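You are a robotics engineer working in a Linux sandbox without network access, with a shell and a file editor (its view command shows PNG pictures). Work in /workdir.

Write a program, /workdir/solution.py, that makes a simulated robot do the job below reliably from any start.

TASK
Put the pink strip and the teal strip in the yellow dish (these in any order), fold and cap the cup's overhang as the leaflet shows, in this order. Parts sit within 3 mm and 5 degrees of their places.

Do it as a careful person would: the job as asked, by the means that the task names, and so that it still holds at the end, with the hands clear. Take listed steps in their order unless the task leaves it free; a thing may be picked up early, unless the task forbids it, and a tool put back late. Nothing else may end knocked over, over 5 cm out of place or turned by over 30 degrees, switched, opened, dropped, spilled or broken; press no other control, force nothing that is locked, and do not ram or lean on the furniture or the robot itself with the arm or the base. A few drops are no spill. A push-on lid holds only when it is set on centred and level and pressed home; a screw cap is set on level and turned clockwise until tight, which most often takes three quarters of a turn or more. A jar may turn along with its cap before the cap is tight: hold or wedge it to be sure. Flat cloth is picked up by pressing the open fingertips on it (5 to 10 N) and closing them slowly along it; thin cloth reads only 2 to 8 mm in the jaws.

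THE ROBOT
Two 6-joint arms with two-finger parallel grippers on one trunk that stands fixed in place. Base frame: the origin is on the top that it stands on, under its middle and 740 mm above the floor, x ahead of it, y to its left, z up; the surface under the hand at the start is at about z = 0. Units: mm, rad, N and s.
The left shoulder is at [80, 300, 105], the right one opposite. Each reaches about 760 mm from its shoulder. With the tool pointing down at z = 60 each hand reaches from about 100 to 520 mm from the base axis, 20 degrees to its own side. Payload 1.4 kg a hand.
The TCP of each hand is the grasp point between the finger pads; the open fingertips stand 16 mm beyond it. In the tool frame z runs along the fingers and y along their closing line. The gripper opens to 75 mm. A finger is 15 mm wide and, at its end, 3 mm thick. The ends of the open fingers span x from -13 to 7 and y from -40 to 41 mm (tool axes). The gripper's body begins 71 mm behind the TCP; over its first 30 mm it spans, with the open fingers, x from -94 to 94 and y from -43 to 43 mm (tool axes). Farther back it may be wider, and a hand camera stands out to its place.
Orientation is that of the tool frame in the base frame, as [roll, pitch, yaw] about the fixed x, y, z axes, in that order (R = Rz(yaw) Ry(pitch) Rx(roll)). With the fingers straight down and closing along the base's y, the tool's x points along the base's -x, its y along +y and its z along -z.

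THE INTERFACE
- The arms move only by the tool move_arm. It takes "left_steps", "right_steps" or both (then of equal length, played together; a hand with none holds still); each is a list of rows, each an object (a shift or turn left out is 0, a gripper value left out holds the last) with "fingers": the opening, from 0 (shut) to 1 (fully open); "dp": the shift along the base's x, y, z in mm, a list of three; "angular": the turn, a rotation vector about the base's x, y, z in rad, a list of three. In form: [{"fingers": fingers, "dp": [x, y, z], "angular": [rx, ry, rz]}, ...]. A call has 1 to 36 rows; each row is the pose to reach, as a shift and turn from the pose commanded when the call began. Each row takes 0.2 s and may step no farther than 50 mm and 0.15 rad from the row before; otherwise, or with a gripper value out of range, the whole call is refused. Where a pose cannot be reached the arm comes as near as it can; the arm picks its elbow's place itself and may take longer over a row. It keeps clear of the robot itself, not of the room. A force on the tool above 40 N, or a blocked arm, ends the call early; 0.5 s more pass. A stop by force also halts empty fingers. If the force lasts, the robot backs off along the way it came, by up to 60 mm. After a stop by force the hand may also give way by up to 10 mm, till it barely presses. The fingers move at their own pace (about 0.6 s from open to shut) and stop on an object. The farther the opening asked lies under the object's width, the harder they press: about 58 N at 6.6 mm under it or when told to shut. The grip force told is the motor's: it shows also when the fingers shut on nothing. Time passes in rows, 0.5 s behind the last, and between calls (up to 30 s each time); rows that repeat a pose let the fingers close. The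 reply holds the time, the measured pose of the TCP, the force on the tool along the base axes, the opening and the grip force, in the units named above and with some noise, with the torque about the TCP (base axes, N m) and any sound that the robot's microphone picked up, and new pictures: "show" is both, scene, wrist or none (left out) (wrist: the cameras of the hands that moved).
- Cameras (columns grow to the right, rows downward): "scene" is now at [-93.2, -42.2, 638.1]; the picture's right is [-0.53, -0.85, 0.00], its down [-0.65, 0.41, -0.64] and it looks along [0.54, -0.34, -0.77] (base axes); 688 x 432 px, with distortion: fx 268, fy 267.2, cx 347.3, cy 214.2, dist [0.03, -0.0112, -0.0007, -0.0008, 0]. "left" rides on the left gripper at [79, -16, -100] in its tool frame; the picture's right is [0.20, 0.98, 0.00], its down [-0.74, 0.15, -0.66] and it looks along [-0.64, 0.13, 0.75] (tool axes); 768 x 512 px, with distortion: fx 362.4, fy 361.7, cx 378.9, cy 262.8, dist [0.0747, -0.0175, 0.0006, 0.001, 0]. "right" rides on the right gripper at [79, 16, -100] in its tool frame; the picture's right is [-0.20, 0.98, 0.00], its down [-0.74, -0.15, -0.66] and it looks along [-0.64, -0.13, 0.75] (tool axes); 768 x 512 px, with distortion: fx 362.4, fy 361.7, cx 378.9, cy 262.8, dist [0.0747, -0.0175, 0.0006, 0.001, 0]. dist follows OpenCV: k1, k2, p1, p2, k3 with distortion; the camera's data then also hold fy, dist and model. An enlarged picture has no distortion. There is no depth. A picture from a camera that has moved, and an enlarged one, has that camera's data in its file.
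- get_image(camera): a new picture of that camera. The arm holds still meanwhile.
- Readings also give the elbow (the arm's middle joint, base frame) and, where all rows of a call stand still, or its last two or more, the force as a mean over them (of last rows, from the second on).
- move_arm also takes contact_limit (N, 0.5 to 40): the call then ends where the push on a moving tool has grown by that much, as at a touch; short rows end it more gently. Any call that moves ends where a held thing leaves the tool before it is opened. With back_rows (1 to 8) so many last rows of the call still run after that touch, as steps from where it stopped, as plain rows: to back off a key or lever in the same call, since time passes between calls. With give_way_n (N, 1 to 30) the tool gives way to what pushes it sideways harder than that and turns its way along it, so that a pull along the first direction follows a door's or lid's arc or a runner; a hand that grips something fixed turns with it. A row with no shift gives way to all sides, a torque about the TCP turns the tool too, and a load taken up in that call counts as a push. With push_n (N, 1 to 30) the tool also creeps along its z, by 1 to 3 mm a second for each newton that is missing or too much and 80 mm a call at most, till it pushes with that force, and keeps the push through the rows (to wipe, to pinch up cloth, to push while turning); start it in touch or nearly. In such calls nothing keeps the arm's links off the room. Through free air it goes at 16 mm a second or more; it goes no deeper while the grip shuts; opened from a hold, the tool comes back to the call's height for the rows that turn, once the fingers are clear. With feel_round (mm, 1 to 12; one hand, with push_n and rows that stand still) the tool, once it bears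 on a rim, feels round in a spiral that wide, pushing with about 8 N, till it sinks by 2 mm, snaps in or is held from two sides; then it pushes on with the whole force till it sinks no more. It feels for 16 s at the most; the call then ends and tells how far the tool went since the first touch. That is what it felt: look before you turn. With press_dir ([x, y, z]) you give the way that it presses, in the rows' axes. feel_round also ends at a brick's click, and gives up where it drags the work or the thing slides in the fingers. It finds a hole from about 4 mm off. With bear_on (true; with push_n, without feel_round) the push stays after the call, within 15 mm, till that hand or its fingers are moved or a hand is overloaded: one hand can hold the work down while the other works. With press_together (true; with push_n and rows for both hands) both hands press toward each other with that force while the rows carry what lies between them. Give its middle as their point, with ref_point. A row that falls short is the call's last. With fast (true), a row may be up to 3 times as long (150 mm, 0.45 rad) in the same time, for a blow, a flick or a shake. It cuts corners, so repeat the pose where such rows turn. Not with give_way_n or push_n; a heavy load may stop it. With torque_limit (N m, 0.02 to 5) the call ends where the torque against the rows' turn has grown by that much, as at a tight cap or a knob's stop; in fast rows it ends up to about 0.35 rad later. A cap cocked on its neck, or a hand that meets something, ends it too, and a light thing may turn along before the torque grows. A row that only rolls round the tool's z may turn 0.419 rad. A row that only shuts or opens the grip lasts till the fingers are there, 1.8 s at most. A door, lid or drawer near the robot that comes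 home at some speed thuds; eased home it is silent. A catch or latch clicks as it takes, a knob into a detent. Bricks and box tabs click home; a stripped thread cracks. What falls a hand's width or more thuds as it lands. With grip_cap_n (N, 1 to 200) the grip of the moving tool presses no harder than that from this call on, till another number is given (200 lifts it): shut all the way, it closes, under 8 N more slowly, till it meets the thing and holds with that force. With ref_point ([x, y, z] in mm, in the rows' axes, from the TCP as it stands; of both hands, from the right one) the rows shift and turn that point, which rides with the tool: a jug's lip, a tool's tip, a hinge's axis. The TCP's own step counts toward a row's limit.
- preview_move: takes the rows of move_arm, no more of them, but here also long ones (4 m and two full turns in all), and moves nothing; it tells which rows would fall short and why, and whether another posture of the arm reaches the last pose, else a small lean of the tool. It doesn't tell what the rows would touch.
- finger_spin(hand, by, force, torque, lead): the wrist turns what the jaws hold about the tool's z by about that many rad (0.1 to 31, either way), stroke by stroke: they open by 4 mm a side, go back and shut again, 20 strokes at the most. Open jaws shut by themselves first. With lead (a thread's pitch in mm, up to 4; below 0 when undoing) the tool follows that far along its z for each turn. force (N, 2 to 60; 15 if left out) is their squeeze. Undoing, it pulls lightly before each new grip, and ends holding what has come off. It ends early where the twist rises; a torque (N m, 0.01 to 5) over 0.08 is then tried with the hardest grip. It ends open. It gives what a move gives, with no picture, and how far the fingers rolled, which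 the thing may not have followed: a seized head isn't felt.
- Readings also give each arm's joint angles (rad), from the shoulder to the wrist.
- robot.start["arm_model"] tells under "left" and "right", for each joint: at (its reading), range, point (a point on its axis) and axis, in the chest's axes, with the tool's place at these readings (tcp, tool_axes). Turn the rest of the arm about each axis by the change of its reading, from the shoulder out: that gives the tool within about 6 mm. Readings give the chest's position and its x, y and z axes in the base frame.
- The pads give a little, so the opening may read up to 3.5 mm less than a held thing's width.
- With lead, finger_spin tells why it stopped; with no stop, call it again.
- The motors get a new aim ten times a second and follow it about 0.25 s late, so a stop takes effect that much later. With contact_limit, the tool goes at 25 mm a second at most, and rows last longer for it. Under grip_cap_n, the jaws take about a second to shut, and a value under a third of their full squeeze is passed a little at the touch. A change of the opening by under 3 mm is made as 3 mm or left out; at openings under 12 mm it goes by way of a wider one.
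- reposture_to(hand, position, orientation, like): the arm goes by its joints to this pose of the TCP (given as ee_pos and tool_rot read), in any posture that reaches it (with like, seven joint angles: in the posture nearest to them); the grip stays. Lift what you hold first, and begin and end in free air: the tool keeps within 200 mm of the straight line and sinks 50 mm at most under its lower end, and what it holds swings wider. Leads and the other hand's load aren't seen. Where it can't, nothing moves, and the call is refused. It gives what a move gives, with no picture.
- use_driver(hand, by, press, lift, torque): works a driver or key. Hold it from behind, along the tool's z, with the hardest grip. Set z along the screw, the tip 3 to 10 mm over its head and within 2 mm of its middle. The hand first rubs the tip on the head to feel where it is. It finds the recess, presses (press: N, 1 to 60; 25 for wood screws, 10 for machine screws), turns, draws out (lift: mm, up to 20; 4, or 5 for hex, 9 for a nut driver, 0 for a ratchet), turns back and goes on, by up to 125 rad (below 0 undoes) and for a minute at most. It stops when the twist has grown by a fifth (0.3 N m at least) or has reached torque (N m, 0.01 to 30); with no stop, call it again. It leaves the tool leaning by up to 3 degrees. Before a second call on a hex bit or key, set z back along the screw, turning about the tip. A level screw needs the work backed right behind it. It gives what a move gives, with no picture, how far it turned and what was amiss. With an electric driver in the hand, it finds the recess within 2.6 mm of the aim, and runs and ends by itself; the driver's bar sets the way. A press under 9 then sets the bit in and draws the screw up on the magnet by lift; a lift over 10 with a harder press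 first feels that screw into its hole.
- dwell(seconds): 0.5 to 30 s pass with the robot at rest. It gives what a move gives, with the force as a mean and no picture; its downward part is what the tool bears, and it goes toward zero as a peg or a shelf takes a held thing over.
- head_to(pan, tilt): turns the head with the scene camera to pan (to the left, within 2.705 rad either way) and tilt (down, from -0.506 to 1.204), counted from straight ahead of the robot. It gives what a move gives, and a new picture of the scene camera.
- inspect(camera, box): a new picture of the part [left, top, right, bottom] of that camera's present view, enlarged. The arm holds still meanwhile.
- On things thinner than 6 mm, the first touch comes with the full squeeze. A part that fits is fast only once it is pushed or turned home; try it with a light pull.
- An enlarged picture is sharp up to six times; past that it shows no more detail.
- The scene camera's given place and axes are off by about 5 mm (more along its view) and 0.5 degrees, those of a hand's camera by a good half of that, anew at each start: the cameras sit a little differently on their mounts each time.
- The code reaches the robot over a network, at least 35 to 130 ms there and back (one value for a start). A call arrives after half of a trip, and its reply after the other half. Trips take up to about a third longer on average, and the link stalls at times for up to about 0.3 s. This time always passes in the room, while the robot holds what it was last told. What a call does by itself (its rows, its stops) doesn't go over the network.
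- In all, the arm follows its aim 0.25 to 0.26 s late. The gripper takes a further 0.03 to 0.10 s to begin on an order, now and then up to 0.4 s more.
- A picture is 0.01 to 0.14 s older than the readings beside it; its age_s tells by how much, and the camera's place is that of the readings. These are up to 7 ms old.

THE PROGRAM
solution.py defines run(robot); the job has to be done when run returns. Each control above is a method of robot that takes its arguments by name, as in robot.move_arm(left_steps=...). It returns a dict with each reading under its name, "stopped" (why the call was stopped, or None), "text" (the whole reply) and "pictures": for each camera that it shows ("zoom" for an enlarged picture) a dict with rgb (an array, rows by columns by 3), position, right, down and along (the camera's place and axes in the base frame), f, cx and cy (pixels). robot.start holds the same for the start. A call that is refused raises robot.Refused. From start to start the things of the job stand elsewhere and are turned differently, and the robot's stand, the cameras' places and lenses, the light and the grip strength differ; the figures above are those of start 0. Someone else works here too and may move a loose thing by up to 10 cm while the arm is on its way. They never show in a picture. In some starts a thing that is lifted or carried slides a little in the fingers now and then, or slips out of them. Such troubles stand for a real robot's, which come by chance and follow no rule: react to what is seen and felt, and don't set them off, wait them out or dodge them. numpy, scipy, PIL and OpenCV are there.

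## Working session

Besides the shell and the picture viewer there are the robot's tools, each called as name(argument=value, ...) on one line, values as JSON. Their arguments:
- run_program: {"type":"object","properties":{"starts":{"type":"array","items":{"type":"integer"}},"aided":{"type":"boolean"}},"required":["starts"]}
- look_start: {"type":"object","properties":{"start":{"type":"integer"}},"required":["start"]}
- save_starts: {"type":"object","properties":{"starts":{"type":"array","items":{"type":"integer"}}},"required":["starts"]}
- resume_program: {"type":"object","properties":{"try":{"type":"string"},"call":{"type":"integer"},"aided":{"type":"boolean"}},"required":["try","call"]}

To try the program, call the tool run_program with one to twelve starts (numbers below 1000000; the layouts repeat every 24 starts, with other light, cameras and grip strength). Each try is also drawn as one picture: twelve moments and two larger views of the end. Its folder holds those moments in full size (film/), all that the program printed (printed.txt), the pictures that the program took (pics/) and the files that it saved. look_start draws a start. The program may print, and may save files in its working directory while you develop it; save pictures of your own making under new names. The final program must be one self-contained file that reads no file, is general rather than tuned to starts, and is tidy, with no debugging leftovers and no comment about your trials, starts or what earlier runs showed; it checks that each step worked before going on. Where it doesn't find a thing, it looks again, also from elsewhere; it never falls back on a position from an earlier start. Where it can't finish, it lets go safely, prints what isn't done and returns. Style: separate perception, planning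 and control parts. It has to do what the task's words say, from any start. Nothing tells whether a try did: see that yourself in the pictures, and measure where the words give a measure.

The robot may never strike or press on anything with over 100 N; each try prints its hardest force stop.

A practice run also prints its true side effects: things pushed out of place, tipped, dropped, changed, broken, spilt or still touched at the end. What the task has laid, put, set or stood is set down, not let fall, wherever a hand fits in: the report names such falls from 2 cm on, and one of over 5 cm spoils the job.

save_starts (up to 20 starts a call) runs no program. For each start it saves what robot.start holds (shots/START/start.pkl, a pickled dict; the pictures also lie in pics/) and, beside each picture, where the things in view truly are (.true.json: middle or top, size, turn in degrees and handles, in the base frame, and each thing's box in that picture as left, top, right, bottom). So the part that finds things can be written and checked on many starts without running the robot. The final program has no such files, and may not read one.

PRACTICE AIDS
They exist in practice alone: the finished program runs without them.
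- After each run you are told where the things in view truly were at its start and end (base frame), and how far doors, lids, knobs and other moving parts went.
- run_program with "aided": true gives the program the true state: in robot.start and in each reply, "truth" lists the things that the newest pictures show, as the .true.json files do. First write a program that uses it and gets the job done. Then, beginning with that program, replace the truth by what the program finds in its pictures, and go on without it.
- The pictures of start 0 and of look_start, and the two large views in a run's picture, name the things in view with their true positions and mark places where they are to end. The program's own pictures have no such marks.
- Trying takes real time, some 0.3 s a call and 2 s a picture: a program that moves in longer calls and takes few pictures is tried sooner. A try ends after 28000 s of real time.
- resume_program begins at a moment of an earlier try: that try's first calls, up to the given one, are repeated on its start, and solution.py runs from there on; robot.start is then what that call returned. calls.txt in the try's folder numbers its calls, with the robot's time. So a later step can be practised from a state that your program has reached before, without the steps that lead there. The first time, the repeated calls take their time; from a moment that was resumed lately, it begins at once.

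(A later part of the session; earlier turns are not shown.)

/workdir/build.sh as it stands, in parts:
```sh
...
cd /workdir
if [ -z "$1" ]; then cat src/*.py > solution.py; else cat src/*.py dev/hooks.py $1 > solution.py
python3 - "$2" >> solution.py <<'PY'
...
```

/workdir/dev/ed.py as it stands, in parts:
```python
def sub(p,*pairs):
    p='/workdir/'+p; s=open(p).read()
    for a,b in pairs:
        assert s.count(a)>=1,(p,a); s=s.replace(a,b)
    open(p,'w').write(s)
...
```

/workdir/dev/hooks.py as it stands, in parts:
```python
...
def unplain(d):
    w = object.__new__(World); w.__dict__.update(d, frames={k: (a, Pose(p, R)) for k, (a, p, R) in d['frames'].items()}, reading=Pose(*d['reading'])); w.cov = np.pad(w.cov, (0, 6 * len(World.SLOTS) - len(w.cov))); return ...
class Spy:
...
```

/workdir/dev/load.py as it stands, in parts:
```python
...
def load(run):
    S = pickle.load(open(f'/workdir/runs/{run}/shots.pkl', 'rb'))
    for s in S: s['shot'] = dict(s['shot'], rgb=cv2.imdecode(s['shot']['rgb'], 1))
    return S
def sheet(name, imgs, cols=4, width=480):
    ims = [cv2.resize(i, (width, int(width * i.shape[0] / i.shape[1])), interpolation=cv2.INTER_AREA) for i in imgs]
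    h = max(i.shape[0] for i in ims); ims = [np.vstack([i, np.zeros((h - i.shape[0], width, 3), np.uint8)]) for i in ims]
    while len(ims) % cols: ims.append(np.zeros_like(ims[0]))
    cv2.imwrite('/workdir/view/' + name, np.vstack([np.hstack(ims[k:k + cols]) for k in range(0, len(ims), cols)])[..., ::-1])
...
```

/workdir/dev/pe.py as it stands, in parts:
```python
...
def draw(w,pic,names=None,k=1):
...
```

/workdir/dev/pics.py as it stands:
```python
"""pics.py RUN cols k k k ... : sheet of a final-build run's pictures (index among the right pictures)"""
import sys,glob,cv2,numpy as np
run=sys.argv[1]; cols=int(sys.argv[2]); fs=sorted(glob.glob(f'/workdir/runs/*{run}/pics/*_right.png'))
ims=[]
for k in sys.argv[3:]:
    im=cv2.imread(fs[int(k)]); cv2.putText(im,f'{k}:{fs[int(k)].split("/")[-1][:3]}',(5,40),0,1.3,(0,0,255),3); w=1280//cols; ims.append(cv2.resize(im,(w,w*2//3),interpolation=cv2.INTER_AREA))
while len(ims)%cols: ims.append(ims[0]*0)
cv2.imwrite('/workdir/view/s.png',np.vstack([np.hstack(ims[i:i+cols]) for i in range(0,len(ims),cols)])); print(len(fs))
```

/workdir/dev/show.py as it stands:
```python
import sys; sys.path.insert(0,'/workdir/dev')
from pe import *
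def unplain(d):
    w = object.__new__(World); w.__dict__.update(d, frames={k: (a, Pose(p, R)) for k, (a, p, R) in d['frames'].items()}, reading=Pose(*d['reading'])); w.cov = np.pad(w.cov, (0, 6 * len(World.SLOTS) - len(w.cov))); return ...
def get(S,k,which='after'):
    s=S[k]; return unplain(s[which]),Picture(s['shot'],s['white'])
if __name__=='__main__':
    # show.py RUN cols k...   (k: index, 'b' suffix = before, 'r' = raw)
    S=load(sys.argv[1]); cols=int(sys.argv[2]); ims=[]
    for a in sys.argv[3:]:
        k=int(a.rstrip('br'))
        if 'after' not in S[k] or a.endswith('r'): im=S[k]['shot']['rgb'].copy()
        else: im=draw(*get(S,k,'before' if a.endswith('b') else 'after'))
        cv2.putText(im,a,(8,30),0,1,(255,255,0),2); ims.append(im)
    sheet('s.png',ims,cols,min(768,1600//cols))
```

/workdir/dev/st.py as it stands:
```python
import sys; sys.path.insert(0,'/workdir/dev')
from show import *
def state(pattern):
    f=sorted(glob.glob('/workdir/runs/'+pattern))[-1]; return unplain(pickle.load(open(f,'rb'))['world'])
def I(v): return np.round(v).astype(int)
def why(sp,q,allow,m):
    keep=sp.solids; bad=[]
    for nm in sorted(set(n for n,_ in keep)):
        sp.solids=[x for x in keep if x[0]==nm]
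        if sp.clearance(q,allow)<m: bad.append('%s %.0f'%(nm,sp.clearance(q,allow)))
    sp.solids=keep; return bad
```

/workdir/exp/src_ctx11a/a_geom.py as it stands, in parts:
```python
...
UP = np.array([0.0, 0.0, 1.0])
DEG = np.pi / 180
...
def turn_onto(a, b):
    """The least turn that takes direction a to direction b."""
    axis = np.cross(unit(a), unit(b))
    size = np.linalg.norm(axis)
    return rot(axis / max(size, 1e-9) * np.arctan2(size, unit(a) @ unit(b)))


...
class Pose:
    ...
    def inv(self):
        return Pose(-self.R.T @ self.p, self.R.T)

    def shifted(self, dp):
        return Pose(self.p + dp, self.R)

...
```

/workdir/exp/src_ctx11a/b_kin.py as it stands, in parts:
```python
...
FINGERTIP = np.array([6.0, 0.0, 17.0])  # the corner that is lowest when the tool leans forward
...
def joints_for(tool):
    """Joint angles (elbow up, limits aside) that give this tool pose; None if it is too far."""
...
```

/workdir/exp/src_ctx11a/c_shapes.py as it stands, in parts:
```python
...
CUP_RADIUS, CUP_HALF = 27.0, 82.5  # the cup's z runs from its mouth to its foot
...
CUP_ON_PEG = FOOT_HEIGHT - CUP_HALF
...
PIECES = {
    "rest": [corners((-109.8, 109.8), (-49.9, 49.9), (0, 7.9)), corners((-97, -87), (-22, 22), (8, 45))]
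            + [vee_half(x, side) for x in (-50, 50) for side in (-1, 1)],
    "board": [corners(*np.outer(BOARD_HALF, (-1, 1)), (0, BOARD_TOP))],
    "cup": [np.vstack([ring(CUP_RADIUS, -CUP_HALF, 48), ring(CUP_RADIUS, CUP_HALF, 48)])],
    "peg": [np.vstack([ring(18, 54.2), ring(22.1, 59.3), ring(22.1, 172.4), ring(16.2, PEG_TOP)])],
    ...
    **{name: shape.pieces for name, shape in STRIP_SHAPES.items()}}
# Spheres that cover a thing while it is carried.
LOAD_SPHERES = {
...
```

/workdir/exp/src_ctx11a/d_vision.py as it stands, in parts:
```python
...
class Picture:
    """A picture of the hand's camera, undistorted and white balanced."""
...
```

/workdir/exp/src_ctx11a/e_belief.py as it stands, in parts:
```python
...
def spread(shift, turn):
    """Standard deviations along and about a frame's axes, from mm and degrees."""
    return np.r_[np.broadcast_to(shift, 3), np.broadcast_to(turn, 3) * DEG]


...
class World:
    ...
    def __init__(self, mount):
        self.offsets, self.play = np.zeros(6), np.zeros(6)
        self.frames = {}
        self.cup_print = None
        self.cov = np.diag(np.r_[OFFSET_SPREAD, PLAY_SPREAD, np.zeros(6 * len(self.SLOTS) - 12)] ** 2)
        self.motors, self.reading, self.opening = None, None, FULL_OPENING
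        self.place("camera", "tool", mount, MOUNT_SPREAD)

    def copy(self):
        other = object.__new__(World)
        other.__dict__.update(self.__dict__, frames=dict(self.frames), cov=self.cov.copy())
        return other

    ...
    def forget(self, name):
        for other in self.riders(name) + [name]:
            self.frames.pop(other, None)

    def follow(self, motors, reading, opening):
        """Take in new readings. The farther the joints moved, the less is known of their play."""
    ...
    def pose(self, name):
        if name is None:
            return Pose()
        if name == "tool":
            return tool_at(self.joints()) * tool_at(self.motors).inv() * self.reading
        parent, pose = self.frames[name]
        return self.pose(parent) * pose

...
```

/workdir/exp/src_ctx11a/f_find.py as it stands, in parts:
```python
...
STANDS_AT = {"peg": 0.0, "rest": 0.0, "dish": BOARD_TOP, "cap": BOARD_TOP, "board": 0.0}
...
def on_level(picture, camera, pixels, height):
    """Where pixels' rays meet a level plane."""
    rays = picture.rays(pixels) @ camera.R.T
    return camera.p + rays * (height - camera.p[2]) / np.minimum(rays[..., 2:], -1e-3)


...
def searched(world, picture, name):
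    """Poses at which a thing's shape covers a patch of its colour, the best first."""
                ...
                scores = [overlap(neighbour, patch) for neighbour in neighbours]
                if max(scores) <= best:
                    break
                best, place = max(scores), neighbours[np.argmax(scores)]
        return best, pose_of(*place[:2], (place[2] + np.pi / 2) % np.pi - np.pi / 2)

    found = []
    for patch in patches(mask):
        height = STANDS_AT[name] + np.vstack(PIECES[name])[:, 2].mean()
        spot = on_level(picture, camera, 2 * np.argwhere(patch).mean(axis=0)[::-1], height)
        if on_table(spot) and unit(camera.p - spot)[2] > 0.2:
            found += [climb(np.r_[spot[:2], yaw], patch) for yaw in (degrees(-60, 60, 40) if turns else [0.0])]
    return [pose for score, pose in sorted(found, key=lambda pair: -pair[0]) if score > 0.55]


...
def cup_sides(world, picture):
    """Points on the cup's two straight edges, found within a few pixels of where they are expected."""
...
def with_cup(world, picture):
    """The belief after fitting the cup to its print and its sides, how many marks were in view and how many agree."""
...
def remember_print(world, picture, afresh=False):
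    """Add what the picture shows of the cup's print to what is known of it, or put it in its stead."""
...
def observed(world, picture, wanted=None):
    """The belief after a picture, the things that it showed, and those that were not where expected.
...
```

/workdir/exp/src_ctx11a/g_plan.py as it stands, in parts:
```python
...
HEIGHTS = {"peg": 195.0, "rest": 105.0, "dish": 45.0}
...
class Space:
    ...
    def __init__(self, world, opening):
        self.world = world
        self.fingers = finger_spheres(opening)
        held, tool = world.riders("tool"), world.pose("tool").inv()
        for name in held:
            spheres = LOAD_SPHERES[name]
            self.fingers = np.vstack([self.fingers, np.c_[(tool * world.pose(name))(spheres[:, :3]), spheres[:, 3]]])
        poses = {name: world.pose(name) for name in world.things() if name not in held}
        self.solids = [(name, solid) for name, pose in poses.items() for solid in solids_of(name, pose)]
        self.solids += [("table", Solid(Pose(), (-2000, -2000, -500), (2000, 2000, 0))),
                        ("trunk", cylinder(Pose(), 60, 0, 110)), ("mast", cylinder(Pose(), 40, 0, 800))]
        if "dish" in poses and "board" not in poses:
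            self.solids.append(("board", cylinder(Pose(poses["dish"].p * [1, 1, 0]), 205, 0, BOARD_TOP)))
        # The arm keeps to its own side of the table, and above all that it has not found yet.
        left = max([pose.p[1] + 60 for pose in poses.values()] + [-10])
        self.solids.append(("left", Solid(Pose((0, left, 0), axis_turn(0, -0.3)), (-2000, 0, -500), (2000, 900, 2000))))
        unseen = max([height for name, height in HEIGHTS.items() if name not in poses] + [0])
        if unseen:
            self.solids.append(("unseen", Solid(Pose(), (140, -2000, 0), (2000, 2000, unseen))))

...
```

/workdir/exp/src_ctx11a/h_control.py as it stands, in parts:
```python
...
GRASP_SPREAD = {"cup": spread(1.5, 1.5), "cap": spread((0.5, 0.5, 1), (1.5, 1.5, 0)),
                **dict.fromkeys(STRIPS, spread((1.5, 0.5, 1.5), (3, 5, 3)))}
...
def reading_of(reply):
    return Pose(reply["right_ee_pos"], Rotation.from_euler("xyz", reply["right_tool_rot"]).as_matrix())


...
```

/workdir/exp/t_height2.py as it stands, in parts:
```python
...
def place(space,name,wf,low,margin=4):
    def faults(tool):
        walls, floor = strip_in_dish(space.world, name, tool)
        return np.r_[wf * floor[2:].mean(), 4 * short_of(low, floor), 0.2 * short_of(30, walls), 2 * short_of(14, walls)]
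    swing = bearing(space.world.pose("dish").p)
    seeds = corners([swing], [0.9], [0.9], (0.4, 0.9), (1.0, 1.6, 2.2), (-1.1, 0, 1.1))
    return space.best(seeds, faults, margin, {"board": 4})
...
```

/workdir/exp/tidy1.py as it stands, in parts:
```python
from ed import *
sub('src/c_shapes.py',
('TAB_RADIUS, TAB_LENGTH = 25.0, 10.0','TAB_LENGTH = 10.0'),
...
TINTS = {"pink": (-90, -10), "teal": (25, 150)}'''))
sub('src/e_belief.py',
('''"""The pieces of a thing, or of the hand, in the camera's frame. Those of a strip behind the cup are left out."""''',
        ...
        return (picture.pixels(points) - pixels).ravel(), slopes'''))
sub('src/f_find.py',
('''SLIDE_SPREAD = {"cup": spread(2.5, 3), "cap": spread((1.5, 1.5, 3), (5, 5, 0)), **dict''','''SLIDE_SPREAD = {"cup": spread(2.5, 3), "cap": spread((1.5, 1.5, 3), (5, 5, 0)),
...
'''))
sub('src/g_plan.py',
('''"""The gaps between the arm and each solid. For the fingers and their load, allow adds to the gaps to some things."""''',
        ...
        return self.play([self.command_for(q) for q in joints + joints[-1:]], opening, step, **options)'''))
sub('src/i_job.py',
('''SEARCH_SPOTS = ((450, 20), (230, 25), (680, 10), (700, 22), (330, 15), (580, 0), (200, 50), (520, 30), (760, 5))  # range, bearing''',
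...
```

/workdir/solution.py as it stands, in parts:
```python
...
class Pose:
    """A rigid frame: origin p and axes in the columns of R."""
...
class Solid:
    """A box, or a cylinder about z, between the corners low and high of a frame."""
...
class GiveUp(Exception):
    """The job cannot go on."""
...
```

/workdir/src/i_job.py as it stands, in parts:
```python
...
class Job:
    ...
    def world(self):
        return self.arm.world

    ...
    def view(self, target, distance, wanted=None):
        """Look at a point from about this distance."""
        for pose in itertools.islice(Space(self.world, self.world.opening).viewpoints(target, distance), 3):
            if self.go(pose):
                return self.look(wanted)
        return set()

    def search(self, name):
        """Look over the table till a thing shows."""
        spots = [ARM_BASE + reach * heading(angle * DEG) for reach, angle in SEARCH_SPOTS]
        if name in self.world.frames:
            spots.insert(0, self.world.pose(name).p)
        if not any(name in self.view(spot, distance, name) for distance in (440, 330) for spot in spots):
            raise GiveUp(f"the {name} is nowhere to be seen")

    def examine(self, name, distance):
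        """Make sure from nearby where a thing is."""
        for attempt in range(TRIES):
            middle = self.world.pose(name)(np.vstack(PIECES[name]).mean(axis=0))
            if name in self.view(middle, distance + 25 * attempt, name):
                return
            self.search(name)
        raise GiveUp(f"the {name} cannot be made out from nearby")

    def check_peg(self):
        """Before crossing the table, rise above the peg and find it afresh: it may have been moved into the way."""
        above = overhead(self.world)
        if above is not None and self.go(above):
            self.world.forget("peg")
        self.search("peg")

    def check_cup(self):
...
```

View /workdir/runs/053_start327560/film.png

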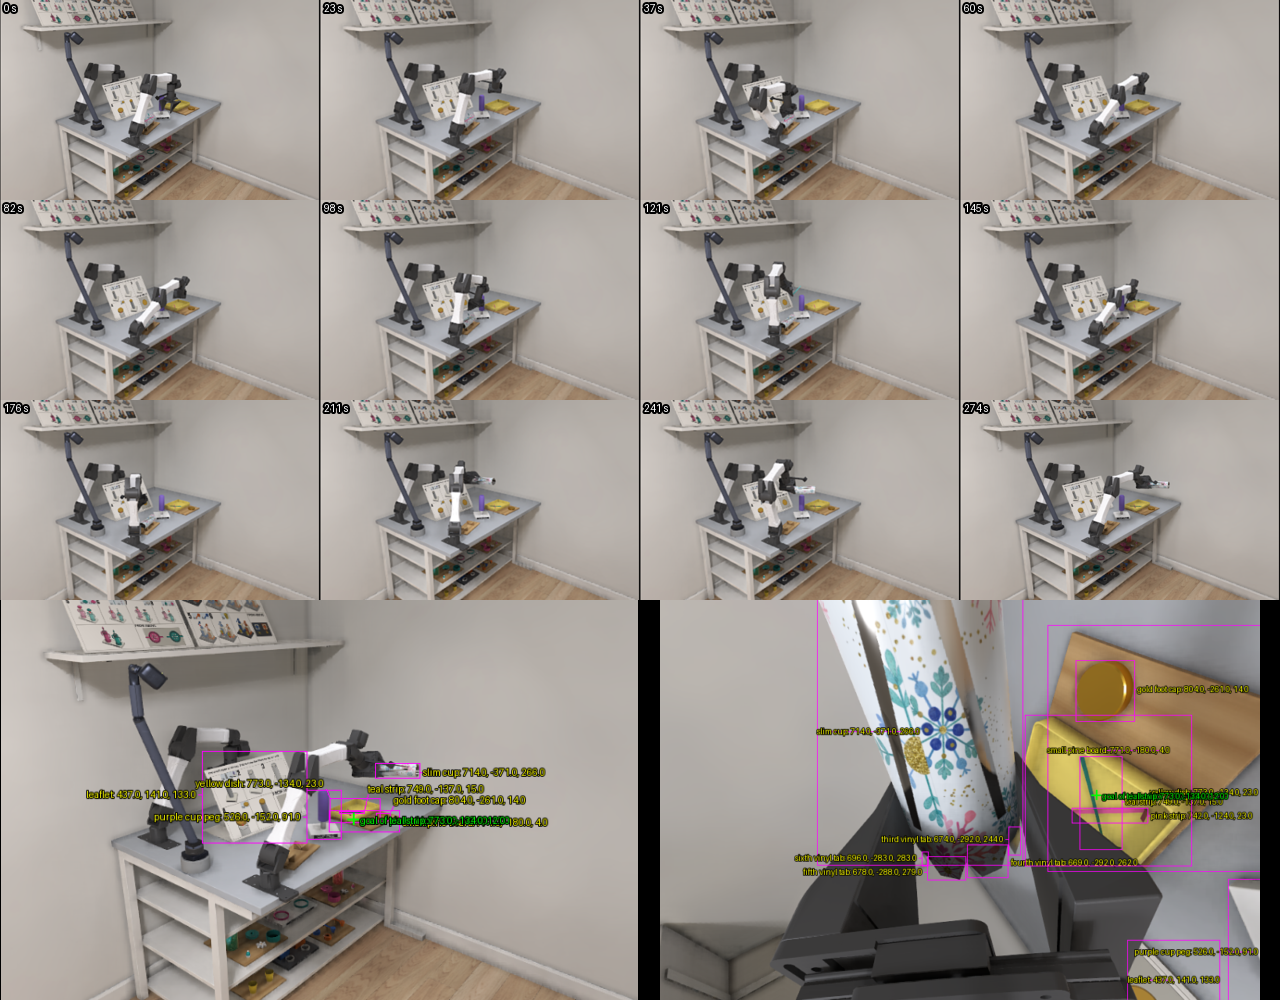

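View /workdir/view/s.png

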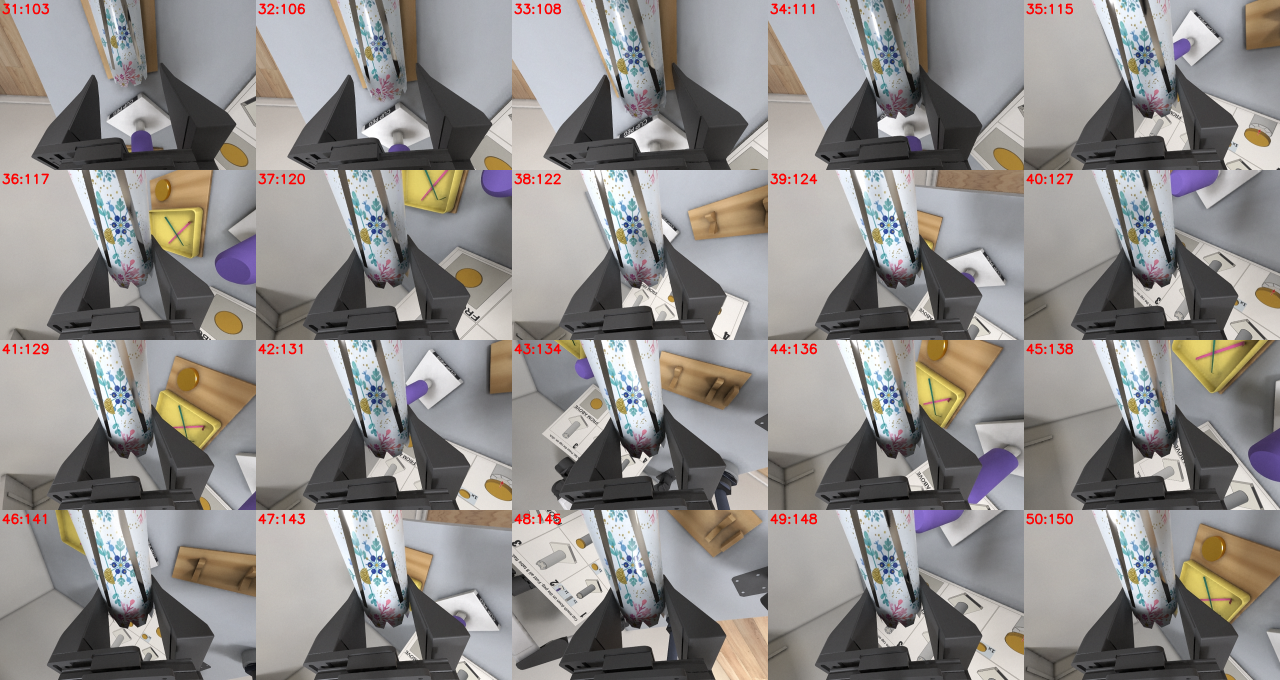

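```bash
cd /workdir && export PYTHONPATH=$PYTHONPATH:dev && cp solution.py exp/solution_053.py && python - <<'E'
from ed import *
sub('src/e_belief.py',
('''        self.cup_print = None
''','''        self.cup_print = None
        self.doubted = ()  # things that may have been moved anywhere since they were last seen
'''))
sub('src/g_plan.py',
('''        unseen = max([height for name, height in HEIGHTS.items() if name not in poses] + [0])
        if unseen:
            self.solids.append(("unseen", Solid(Pose(), (140, -2000, 0), (2000, 2000, unseen))))''',
'''        unseen = [height for name, height in HEIGHTS.items() if name not in poses or name in world.doubted]
        if unseen:
            self.solids.append(("unseen", Solid(Pose(), (140, -2000, 0), (2000, 2000, max(unseen)))))'''))
sub('src/c_shapes.py',
('''# Spheres that cover a thing while it is carried.''','''MIDDLES = {name: np.vstack(pieces).mean(axis=0) for name, pieces in PIECES.items()}
# Spheres that cover a thing while it is carried.'''))
sub('src/f_find.py',
('''        height = STANDS_AT[name] + np.vstack(PIECES[name])[:, 2].mean()
        spot = on_level(picture, camera, 2 * np.argwhere(patch).mean(axis=0)[::-1], height)''',
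'''        spot = on_level(picture, camera, 2 * np.argwhere(patch).mean(axis=0)[::-1], STANDS_AT[name] + MIDDLES[name][2])'''))
sub('src/i_job.py',
('''        """Look over the table till a thing shows."""''','''        """Look over the table till a thing shows, and straight at any patch of its colour that may be a part of it."""'''),
('''            spots.insert(0, self.world.pose(name).p)
        if not any(name in self.view(spot, distance, name) for distance in (440, 330) for spot in spots):
            raise GiveUp(f"the {name} is nowhere to be seen")
''','''            spots.insert(0, self.world.pose(name)(MIDDLES[name]))
        for distance, spot in itertools.product((440, 330), spots):
            if name in self.view(spot, distance, name):
                return
            glimpses = searched(self.world, self.picture, name)
            if glimpses and name in self.view(glimpses[0](MIDDLES[name]), distance, name):
                return
        raise GiveUp(f"the {name} is nowhere to be seen")
'''),
('''            middle = self.world.pose(name)(np.vstack(PIECES[name]).mean(axis=0))
            if name in self.view(middle, distance + 25 * attempt, name):''',
'''            if name in self.view(self.world.pose(name)(MIDDLES[name]), distance + 25 * attempt, name):'''),
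('''            self.world.forget("peg")
        self.search("peg")
''','''            self.world.doubted = ("peg",)
        try:
            self.search("peg")
        finally:
            self.world.doubted = ()
'''))
sub('dev/hooks.py',("w = object.__new__(World); ","w = object.__new__(World); w.doubted = (); "))
E
grep -n "def unplain" -A2 dev/show.py dev/*.py | cut -c1-120 | head; ./build.sh exp/all.py
```

```text
dev/show.py:3:def unplain(d):
dev/show.py-4-    w = object.__new__(World); w.__dict__.update(d, frames={k: (a, Pose(p, R)) for k, (a, p, R) in d['fram
dev/show.py-5-def get(S,k,which='after'):
--
dev/hooks.py:9:def unplain(d):
dev/hooks.py-10-    w = object.__new__(World); w.doubted = (); w.__dict__.update(d, frames={k: (a, Pose(p, R)) for k, (a
dev/hooks.py-11-class Spy:
--
dev/show.py:3:def unplain(d):
dev/show.py-4-    w = object.__new__(World); w.__dict__.update(d, frames={k: (a, Pose(p, R)) for k, (a, p, R) in d['fram
```

run_program(starts=[652085,327560], aided=true)

```text
start 652085: the program ran to its end; ended at 359 s after 153 calls; force stops 0; side effects: none; picture: runs/054_start652085/film.png
truly, at the start (base frame, mm): pink strip middle [298.0, -219.0, 84.0], turned -16.0 degrees; dish top [741.0, -153.0, 12.0], turned -26.0 degrees; teal strip middle [311.0, -190.0, 82.0], turned 178.0 degrees; purple cup peg middle [492.0, -62.0, 91.0], turned -92.0 degrees; slim cup middle [298.0, -206.0, 50.0], turned -99.0 degrees; gold foot cap middle [615.0, -261.0, 14.0], turned 116.0 degrees; fifth vinyl tab middle [383.0, -229.0, 73.0], turned to -4.0 degrees (shut 90.0, open 0.0); sixth vinyl tab middle [381.0, -243.0, 60.0], turned to -4.0 degrees (shut 90.0, open 0.0); fourth vinyl tab middle [386.0, -210.0, 73.0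], turned to -4.0 degrees (shut 90.0, open 0.0); seventh vinyl tab middle [381.0, -243.0, 41.0], turned to -4.0 degrees (shut 90.0, open 0.0); third vinyl tab middle [388.0, -197.0, 60.0], turned to -4.0 degrees (shut 90.0, open 0.0); wooden cup rest middle [303.0, -207.0, 23.0], turned -9.0 degrees; leaflet middle [442.0, 121.0, 133.0], turned 0.0 degrees; small pine board middle [721.0, -195.0, 4.0], turned -26.0 degrees; yellow dish middle [741.0, -153.0, 23.0], turned -26.0 degrees
truly, at the end (base frame, mm): pink strip middle [732.0, -175.0, 15.0], turned -49.0 degrees; dish top [741.0, -153.0, 12.0], turned -26.0 degrees; teal strip middle [723.0, -141.0, 26.0], turned 114.0 degrees; purple cup peg middle [492.0, -62.0, 91.0], turned -92.0 degrees; slim cup middle [492.0, -61.0, 113.0], turned -68.0 degrees; gold foot cap middle [492.0, -61.0, 195.0], turned 141.0 degrees; leaflet middle [442.0, 121.0, 133.0], turned 0.0 degrees; wooden cup rest middle [303.0, -207.0, 23.0], turned -9.0 degrees
truly, parts that move: fifth vinyl tab turns from 90 (shut) to 0 (open) degrees: -4 at the start, -4 to 90 on the way, 90 at the end; sixth vinyl tab turns from 90 (shut) to 0 (open) degrees: -4 at the start, -4 to 90 on the way, 90 at the end; fourth vinyl tab turns from 90 (shut) to 0 (open) degrees: -4 at the start, -4 to 90 on the way, 90 at the end; seventh vinyl tab turns from 90 (shut) to 0 (open) degrees: -4 at the start, -4 to 90 on the way, 90 at the end; third vinyl tab turns from 90 (shut) to 0 (open) degrees: -4 at the start, -4 to 90 on the way, 90 at the end; second vinyl tab turns from 90 (shut) to 0 (open) degrees: -4 at the start, -4 to 90 on the way, 90 at the end; eighth vinyl tab turns from 90 (shut) to 0 (open) degrees: -4 at the start, -4 to 90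 on the way, 90 at the end; first vinyl tab turns from 90 (shut) to 0 (open) degrees: -4 at the start, -4 to 90 on the way, 90 at the end
done

start 327560: the program ran to its end; ended at 406 s after 167 calls; force stops 0; side effects: none; picture: runs/054_start327560/film.png
truly, at the start (base frame, mm): pink strip middle [291.0, -223.0, 84.0], turned 8.0 degrees; dish top [773.0, -134.0, 12.0], turned -2.0 degrees; purple cup peg middle [526.0, -152.0, 91.0], turned -42.0 degrees; slim cup middle [285.0, -211.0, 50.0], turned -75.0 degrees; gold foot cap middle [804.0, -261.0, 14.0], turned -18.0 degrees; sixth vinyl tab middle [376.0, -211.0, 60.0], turned to -4.0 degrees (shut 90.0, open 0.0); fifth vinyl tab middle [372.0, -198.0, 73.0], turned to -4.0 degrees (shut 90.0, open 0.0); seventh vinyl tab middle [376.0, -211.0, 41.0], turned to -4.0 degrees (shut 90.0, open 0.0); fourth vinyl tab middle [367.0, -179.0, 73.0], turned to -4.0 degrees (shut 90.0, open 0.0); third vinyl tab middle [364.0, -166.0, 60.0], turned to -4.0 degrees (shut 90.0, open 0.0); leaflet middle [437.0, 141.0, 133.0], turned -3.0 degrees; wooden cup rest middle [290.0, -209.0, 23.0], turned 15.0 degrees; small pine board middle [771.0, -180.0, 4.0], turned -2.0 degrees; yellow dish middle [773.0, -134.0, 23.0], turned -2.0 degrees
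truly, at the end (base frame, mm): pink strip middle [746.0, -125.0, 23.0], turned 46.0 degrees; dish top [773.0, -134.0, 12.0], turned -2.0 degrees; teal strip middle [746.0, -134.0, 18.0], turned -50.0 degrees; purple cup peg middle [526.0, -152.0, 91.0], turned -42.0 degrees; slim cup middle [527.0, -152.0, 113.0], turned -66.0 degrees; gold foot cap middle [527.0, -152.0, 196.0], turned -5.0 degrees; leaflet middle [437.0, 141.0, 133.0], turned -3.0 degrees; wooden cup rest middle [290.0, -209.0, 23.0], turned 15.0 degrees
truly, parts that move: sixth vinyl tab turns from 90 (shut) to 0 (open) degrees: -4 at the start, -4 to 90 on the way, 90 at the end; fifth vinyl tab turns from 90 (shut) to 0 (open) degrees: -4 at the start, -4 to 90 on the way, 90 at the end; seventh vinyl tab turns from 90 (shut) to 0 (open) degrees: -4 at the start, -4 to 90 on the way, 90 at the end; fourth vinyl tab turns from 90 (shut) to 0 (open) degrees: -4 at the start, -4 to 90 on the way, 90 at the end; third vinyl tab turns from 90 (shut) to 0 (open) degrees: -4 at the start, -4 to 90 on the way, 90 at the end; second vinyl tab turns from 90 (shut) to 0 (open) degrees: -4 at the start, -4 to 90 on the way, 90 at the end; first vinyl tab turns from 90 (shut) to 0 (open) degrees: -4 at the start, -4 to 90 on the way, 90 at the end; eighth vinyl tab turns from 90 (shut) to 0 (open) degrees: -4 at the start, -4 to 90 on the way, 90 at the end
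done
```

```bash
cd /workdir && sed -i 's/w = object.__new__(World); w.__dict__/w = object.__new__(World); w.doubted = (); w.__dict__/' dev/show.py; n=$(ls runs/053_start652085/pics/*_right.png | wc -l); python dev/pics.py 053_start652085 5 $(seq $((n-20)) $((n-1))); tail -52 runs/053_start652085/calls.txt | awk '{printf "%s:%s:%s ",$1,$2,substr($4,1,1)}'
```

```text
53
90:187.5:m 91:187.6:g 92:196.3:m 93:196.4:g 94:202.7:m 95:202.8:g 96:204.3:m 97:205.3:m 98:213.5:m 99:213.6:g 100:216.2:m 101:218.2:m 102:218.2:g 103:226.3:m 104:227.7:m 105:227.7:g 106:233.7:m 107:235.3:m 108:235.3:g 109:241.2:m 110:242.7:m 111:242.8:g 112:248.6:m 113:250.1:m 114:250.2:g 115:256.3:m 116:258.1:m 117:258.1:g 118:264.3:m 119:265.8:m 120:265.9:g 121:271.6:m 122:273.2:m 123:273.2:g 124:278.9:m 125:280.4:m 126:280.5:g 127:286.7:m 128:288.3:m 129:290.0:m 130:290.1:g 131:296.2:m 132:297.9:m 133:299.6:m 134:299.7:g 135:305.8:m 136:307.4:m 137:309.1:m 138:309.2:g 139:315.5:m 140:319.9:m 141:320.0:g 
```

View /workdir/view/s.png

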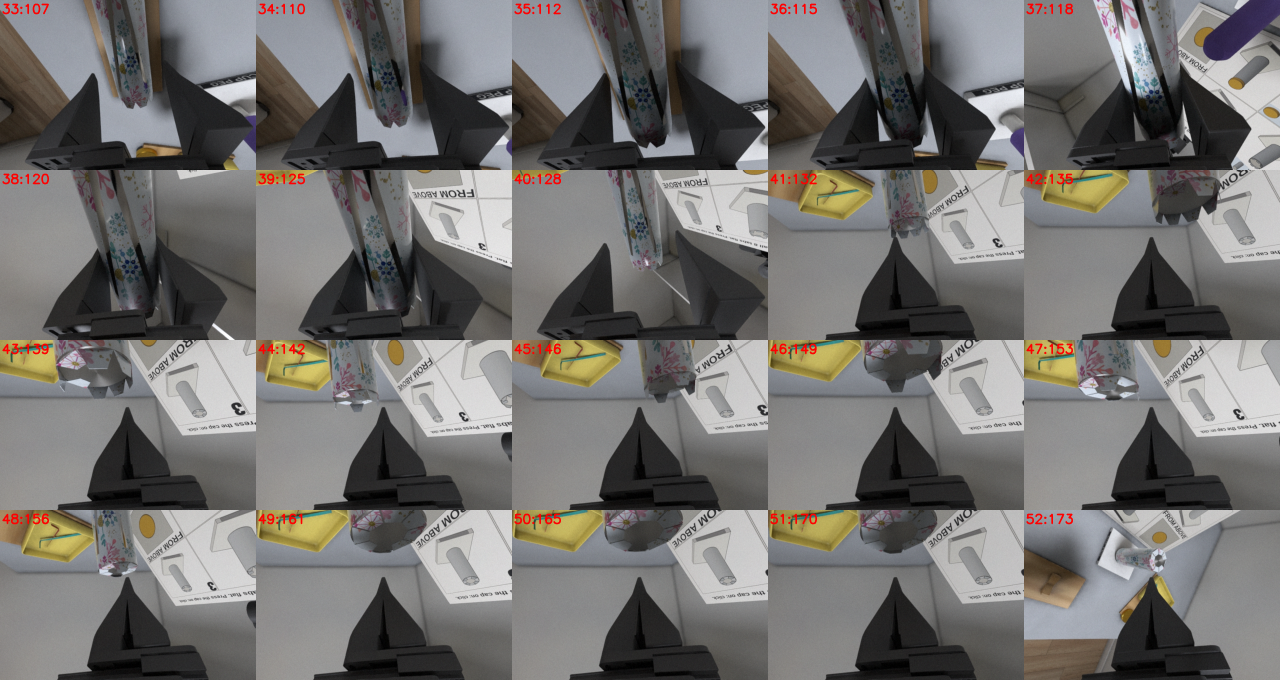

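```bash
cd /workdir && cat dev/replay.py | cut -c1-260; cat dev/show.py | cut -c1-200 | head -30; cat runs/053_start652085/pics/161_right.json | tr -d ' \n' | cut -c1-600; echo; sed -n '/> fold_tabs/,/> move cap/p' runs/054_start652085/log.txt | grep -v "^ *> " | cut -c1-150 | head -30
```

```text
import sys; sys.path.insert(0,'/workdir/dev')
from pe import *
import time
def err(w,T):
    o=''
    for n in ('rest','peg','dish','cap'):
        if n in w.frames and NAMES[n] in T:
            p=w.pose(n); t=T[NAMES[n]]; o+=' %s %s'%(n,(p.p[:2]-t['centre'][:2]).round())
            if n in('rest','dish'): o+='%+.0f'%((np.arctan2(p.R[1,0],p.R[0,0])/DEG-t['yaw']+90)%180-90)
            if n=='cap': o+=' z%+.1f t%.0f/%d'%(p((0,0,6))[2]-t['centre'][2],np.arccos(p.R[2,2])/DEG,t['tilt'])
    return o
def replay(run,verbose=True):
    S=load(run); w=world0(S[0]); white=white_of(S[0]['shot'],w.pose('camera')); out=[]
    for k,s in enumerate(S):
        feed(w,s); pic=Picture(s['shot'],white); t=time.time()
        if k<2: w=with_fingertips(w,pic)
        w0=w; w,seen,missed=observed(w,pic)
        if verbose is True or verbose and (missed or k==len(S)-1 or set(w.things())-set(w0.things())): print(k,'%.1fs'%(time.time()-t),' '.join(sorted(seen)),'MISSED %s'%missed if missed else '','|',err(w,S[-1]['truth']),'| dq',w.error(w.motors)/DEG)
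        out.append((w.copy(),pic,seen,missed))
    return S,out
if __name__=='__main__':
    S,out=replay(sys.argv[1],True if len(sys.argv)<3 else 2)
    sheet('s.png',[draw(w,p) for w,p,_,_ in out])
import sys; sys.path.insert(0,'/workdir/dev')
from pe import *
def unplain(d):
    w = object.__new__(World); w.doubted = (); w.__dict__.update(d, frames={k: (a, Pose(p, R)) for k, (a, p, R) in d['frames'].items()}, reading=Pose(*d['reading'])); w.cov = np.pad(w.cov, (0, 6 * len
def get(S,k,which='after'):
    s=S[k]; return unplain(s[which]),Picture(s['shot'],s['white'])
if __name__=='__main__':
    # show.py RUN cols k...   (k: index, 'b' suffix = before, 'r' = raw)
    S=load(sys.argv[1]); cols=int(sys.argv[2]); ims=[]
    for a in sys.argv[3:]:
        k=int(a.rstrip('br'))
        if 'after' not in S[k] or a.endswith('r'): im=S[k]['shot']['rgb'].copy()
        else: im=draw(*get(S,k,'before' if a.endswith('b') else 'after'))
        cv2.putText(im,a,(8,30),0,1,(255,255,0),2); ims.append(im)
    sheet('s.png',ims,cols,min(768,1600//cols))
{"position":[407.9,-104.0,246.9],"right":[-0.3557,0.9223,0.1513],"down":[0.1126,-0.1184,0.9865],"along":[0.9278,0.3679,-0.0617],"f":362.4,"cx":378.9,"cy":262.8,"fy":361.7,"dist":[0.0747,-0.0175,0.0006,0.001,0],"model":"radial","age_s":0.09}

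      #98 t235 r31 p [471.4 -69.7 248.4] w 0.0/39 F [-2. -1. -3.] off [-0.2  0.3 -1.1] dq [-1  1  0  0 -3 -1]
      #99 t237 r4 p [461.6 -91.3 233.2] w 0.0/39 F [2. 2. 2.] off [-0.4 -0.  -1.2] dq [ 0  6 -8 10 -2 -2]
    pic 37 #100 dish(2.9,0.3) cup(2.4,1.7)[1. 1. 0.] 
      #101 t243 r25 p [478.3 -75.6 232.4] w 0.0/39 F [-2. -1. -2.] off [-0.2 -0.3 -0.5] dq [ 1  0  1  0  3 -2] | heard: click
      #102 t244 r5 p [517.5 -86.2 232.4] w 0.0/39 F [-4. -2. -2.] off [-1.1 -0.  -1.2] dq [ 2 -2  4 -1  4  0]
    pic 38 #103 dish(3.0,0.2)[-0.  1.] 
      #104 t250 r25 p [503.6 -74.  231.8] w 0.0/39 F [-5. -3. -4.] off [ 0.2 -0.4 -0.5] dq [ 1  1 -1  1  4 -4] | heard: click
      #105 t252 r5 p [513.3 -33.2 232.6] w 0.0/39 F [ 1. -0.  1.] off [-0.6 -0.3 -0.8] dq [ 1  0  1  2  1 -4]
    pic 39 #106 
      #107 t258 r25 p [499.8 -49.1 233.3] w 0.0/39 F [-4. -2. -2.] off [-0.3 -0.1 -0.7] dq [ 1  2 -3  3  3 -1] | heard: click
      #108 t259 r5 p [459.7 -38.7 232.7] w 0.0/39 F [2. 2. 3.] off [ 0.2 -0.8 -1.7] dq [-1  4 -4  6  0 -3]
    pic 40 #109 dish(1.8,0.2) cup(1.9,0.4)[2. 1. 0.] 
      #110 t265 r25 p [474.2 -51.  233.3] w 0.0/39 F [-4. -2. -2.] off [-0.2  0.3 -0. ] dq [ 0  2 -3  3 -1 -1] | heard: click
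      #111 t267 r6 p [ 490.6 -101.2  231.7] w 0.0/39 F [2. 1. 1.] off [-0.9 -1.  -1.7] dq [ 0  3 -4  8  1 -2]
    pic 41 #112 dish(1.0,0.2) cup(0.9,0.7)[1. 1. 0.] 
      #113 t273 r25 p [489.1 -80.5 233. ] w 0.0/39 F [-2. -1. -2.] off [-0.1 -0.6 -0.8] dq [ 0  1  0  2  2 -2] | heard: click
      #114 t275 r5 p [526.3 -60.  233.2] w 0.0/39 F [-3. -3. -3.] off [ 0.4 -0.3 -1.3] dq [ 0  5 -8  7 -1 -4]
    pic 42 #115 dish(2.9,0.2)[-0.  1.] 
      #116 t281 r25 p [505.5 -61.7 233.1] w 0.0/40 F [-4. -2. -2.] off [ 0.  -0.4  0.2] dq [ 0  3 -7  6  0 -3] | heard: click
      #117 t282 r5 p [484.2 -24.2 234.1] w 0.0/39 F [-3. -2. -3.] off [-1.   0.4  0.2] dq [ 1  2 -5  6 -2 -3]
    pic 43 #118 
      #119 t289 r25 p [486.1 -45.6 233.4] w 0.0/39 F [-2. -3. -2.] off [-0.7 -0.  -0.8] dq [ 0  1 -2  4 -2 -1] | heard: click
      #120 t290 r5 p [449.4 -65.5 232.1] w 0.0/39 F [3. 1. 2.] off [-0.8  0.1 -2. ] dq [ 0  5 -5  8 -3 -3]
    pic 44 #121 dish(1.2,0.2) cup(1.3,0.4)[1. 1. 0.] 
      #122 t296 r25 p [470.6 -61.7 233.4] w 0.0/39 F [-2. -2. -2.] off [-0.1  0.8 -0.2] dq [ 1  2 -3  3  1  0] | heard: click
```

```bash
cd /workdir && export PYTHONPATH=$PYTHONPATH:dev && cat > exp/t_far.py <<'E'
from st import *
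import json
S=load('054_start652085'); w=unplain(S[44]['after']); white=S[44]['white']
s0=S[0]; sh=s0['shot']; rd=reading_of(s0['reply']); mount=rd.inv()*Pose(sh['position'],np.array([sh['right'],sh['down'],sh['along']]).T)
fs=sorted(glob.glob('/workdir/runs/053_start652085/pics/*_right.png')); ims=[]
for k in range(40,52):
    j=json.load(open(fs[k][:-3]+'json')); j['rgb']=cv2.imread(fs[k])[...,::-1].copy()
    cam=Pose(j['position'],Rotation.from_matrix(np.array([j['right'],j['down'],j['along']]).T).as_matrix()); r=cam*mount.inv()
    v=w.copy(); v.play=np.zeros(6); v.motors=joints_for(r); v.reading=r
    tip=v.pose('tool')(FINGERTIP)-[491.3,-62,195.5]
    print(k,'r %.1f angle %.0f h %.1f'%(np.hypot(*tip[:2]),np.arctan2(tip[1],tip[0])/DEG,tip[2]),'lean %.0f'%(np.arccos(-v.pose('tool').R[2,2])/DEG))
    if k in (40,41,48,49): ims.append(draw(v,Picture(j,white)))
print('true tabs',[round(np.arctan2(y+62,x-491.3)/DEG) for x,y in ((480,-78),(471,-66),(495,-82),(474,-50),(508,-73),(487,-42),(512,-58),(502,-45))])
for k in range(37,45):
    v=unplain(S[k]['after']); tip=v.pose('tool')(FINGERTIP)-[492,-61.3,195.5]
    print('ok',k,'r %.1f angle %.0f h %.1f'%(np.hypot(*tip[:2]),np.arctan2(tip[1],tip[0])/DEG,tip[2]))
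sheet('s.png',ims,2,640)
E
python exp/t_far.py
```

```text
40 r 46.8 angle -151 h -56.9 lean 82
41 r 35.4 angle -123 h 21.6 lean 45
42 r 41.7 angle -28 h 20.7 lean 45
43 r 43.2 angle 52 h 20.5 lean 45
44 r 36.1 angle 141 h 20.7 lean 45
45 r 35.5 angle -71 h 19.9 lean 45
46 r 43.1 angle 13 h 20.9 lean 45
47 r 39.5 angle 95 h 20.6 lean 45
48 r 35.5 angle -172 h 22.0 lean 45
49 r 41.4 angle 11 h 21.1 lean 45
50 r 42.4 angle 12 h 20.3 lean 45
51 r 41.8 angle 12 h 21.2 lean 45
true tabs [-125, -169, -80, 145, -33, 102, 11, 58]
ok 37 r 37.7 angle -133 h 22.9
ok 38 r 36.6 angle -37 h 22.2
ok 39 r 39.9 angle 49 h 20.5
ok 40 r 35.8 angle 137 h 21.9
ok 41 r 37.7 angle -84 h 20.3
ok 42 r 39.2 angle 5 h 22.3
ok 43 r 39.0 angle 94 h 22.3
ok 44 r 37.1 angle -175 h 21.3
```

View /workdir/view/s.png

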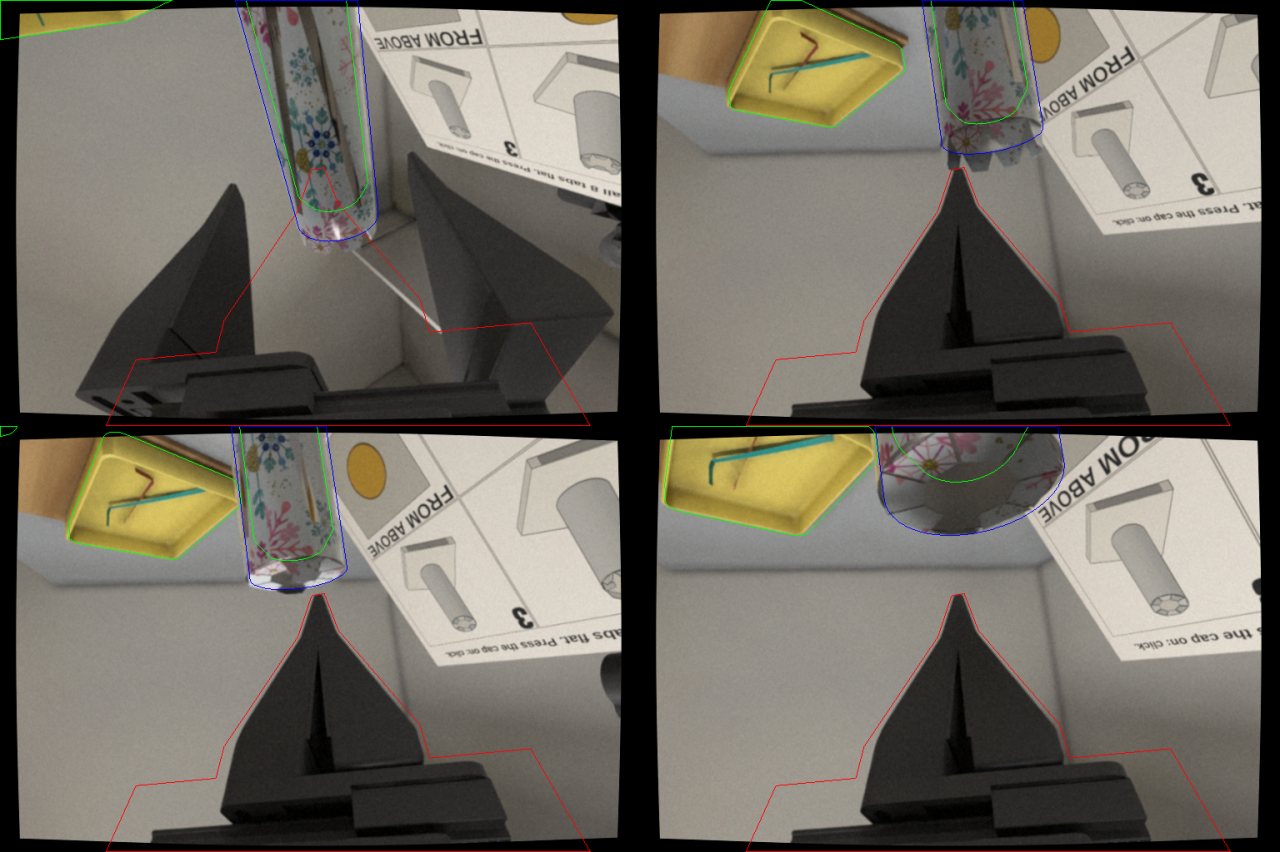

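```bash
cd /workdir && export PYTHONPATH=$PYTHONPATH:dev && cat > exp/t_far2.py <<'E'
from st import *
import json
S=load('054_start652085'); white=S[44]['white']
s0=S[0]; sh=s0['shot']; rd=reading_of(s0['reply']); mount=rd.inv()*Pose(sh['position'],np.array([sh['right'],sh['down'],sh['along']]).T)
fs=sorted(glob.glob('/workdir/runs/053_start652085/pics/*_right.png'))
w=state('054_start652085/state_pick_cup*')
dq=S[44]['reply']; dq=np.array(dq['right_joint angles'])[[0,1,3,4,5,6]]-joints_for(reading_of(dq))
ims=[]
def look(k,opening,wanted=None):
    global w,pic,seen
    j=json.load(open(fs[k][:-3]+'json')); j['rgb']=cv2.imread(fs[k])[...,::-1].copy()
    cam=Pose(j['position'],Rotation.from_matrix(np.array([j['right'],j['down'],j['along']]).T).as_matrix()); r=cam*mount.inv()
    w.follow(joints_for(r)+dq,r,opening); pic=Picture(j,white); _,tr,ag=with_cup(w,pic); ns=len(cup_sides(w,pic))
    w,seen,missed=observed(w,pic,wanted); c=w.pose('cup'); tip=w.pose('tool')(FINGERTIP)-c(CUP_HALF*UP)
    print(k,sorted(seen),missed or '','marks',tr,ag,'sides',ns,'peg',(w.pose('peg').p[:2]-[492,-62]).round(1),'foot',(c(CUP_HALF*UP)-[491.3,-62,195.5]).round(1) if k>38 else '','r %.1f'%np.hypot(*tip[:2]) if k>40 else '')
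    if k in (36,37,39,40,41,45): ims.append(draw(w,pic))
if __name__=='__main__':
  for k in (29,30): look(k,14,'peg' if k<30 else 'rest')
  look(31,14,'rest')
  if 'cup' not in seen: remember_print(w,pic,True)
  for k in (32,33,34,35): look(k,75,'cup')
  hold=w.pose('tool').inv()*w.pose('cup'); w.place('cup','tool',hold.shifted(-hold([0,0,22])*[0,1,0]),GRASP_SPREAD['cup'])
  look(36,53.3); look(37,53.3,'peg'); look(38,53.3); look(39,53.3)
  cup=w.pose('cup'); seat=Pose(w.pose('peg').p+CUP_ON_PEG*UP,turn_onto(cup.R[:,2],UP)@cup.R); w.place('cup','peg',w.pose('peg').inv()*seat,spread((1.2,1.2,0.2),(0.6,0.6,2)))
  look(40,75)
  if 'cup' not in seen: remember_print(w,pic,True)
  for k in range(41,53): look(k,0)
  sheet('s.png',ims,3,500)
E
python exp/t_far2.py; grep "pic 3[2-6]" runs/054_start652085/log.txt
```

```text
29 ['cap', 'dish']  marks 0 0 sides 0 peg [-0.1  1.3] foot  
30 ['cup', 'dish', 'peg', 'rest']  marks 78 66 sides 23 peg [-0.2  1.2] foot  
31 ['cup', 'dish', 'peg', 'rest']  marks 54 46 sides 16 peg [-0.1  1.3] foot  
32 ['cup', 'rest']  marks 66 49 sides 17 peg [-0.   1.2] foot  
33 ['cup', 'rest']  marks 70 51 sides 17 peg [-0.   1.2] foot  
34 ['cup', 'rest']  marks 69 45 sides 17 peg [-0.   1.3] foot  
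35 ['cup', 'rest']  marks 67 38 sides 14 peg [-0.   1.3] foot  
36 ['cup']  marks 56 28 sides 4 peg [-0.   1.3] foot  
37 ['cup', 'peg']  marks 55 0 sides 5 peg [0.  1.3] foot  
38 ['cup']  marks 51 22 sides 5 peg [0.  1.3] foot  
39 []  marks 0 0 sides 4 peg [0.  1.3] foot [2.4 1.  0.1] 
40 []  marks 0 0 sides 11 peg [0.  1.3] foot [0.7 1.3 0.1] 
41 ['cup', 'dish']  marks 29 18 sides 8 peg [0.1 1.4] foot [3.  1.9 0.2] r 38.6
42 ['dish']  marks 0 0 sides 2 peg [0.1 1.3] foot [3.  1.9 0.2] r 38.1
43 []  marks 0 0 sides 1 peg [0.1 1.3] foot [3.  1.9 0.2] r 39.6
44 ['cup', 'dish']  marks 27 16 sides 8 peg [-0.1  1.4] foot [3.3 1.5 0.2] r 36.7
45 ['cup', 'dish']  marks 14 5 sides 4 peg [-0.1  1.4] foot [3.1 1.5 0.2] r 36.3
46 []  marks 0 0 sides 1 peg [-0.1  1.4] foot [3.1 1.5 0.2] r 39.5
47 []  marks 12 0 sides 4 peg [-0.1  1.4] foot [3.1 1.5 0.2] r 38.2
48 ['cup', 'dish']  marks 34 29 sides 8 peg [-0.1  1.3] foot [3.1 1.1 0.3] r 38.3
49 ['dish']  marks 0 0 sides 1 peg [-0.1  1.3] foot [3.1 1.1 0.3] r 37.3
50 []  marks 0 0 sides 1 peg [-0.1  1.3] foot [3.1 1.1 0.3] r 38.4
51 ['dish']  marks 0 0 sides 0 peg [-0.   1.2] foot [3.1 1.  0.3] r 37.4
52 ['cap', 'rest']  marks 0 0 sides 16 peg [-0.   1.2] foot [3.1 1.  0.3] r 127.0
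    pic 32 #87 cup(0.6,1.0)[ 1. -1.  1.] 
    pic 33 #89 peg(1.0,0.2)[0. 2.] cup(1.4,3.3)[1. 1. 1.] 
    pic 34 #91 cup(0.4,0.4)[ 2. -1.  0.] 
    pic 35 #94 
    pic 36 #97 
```

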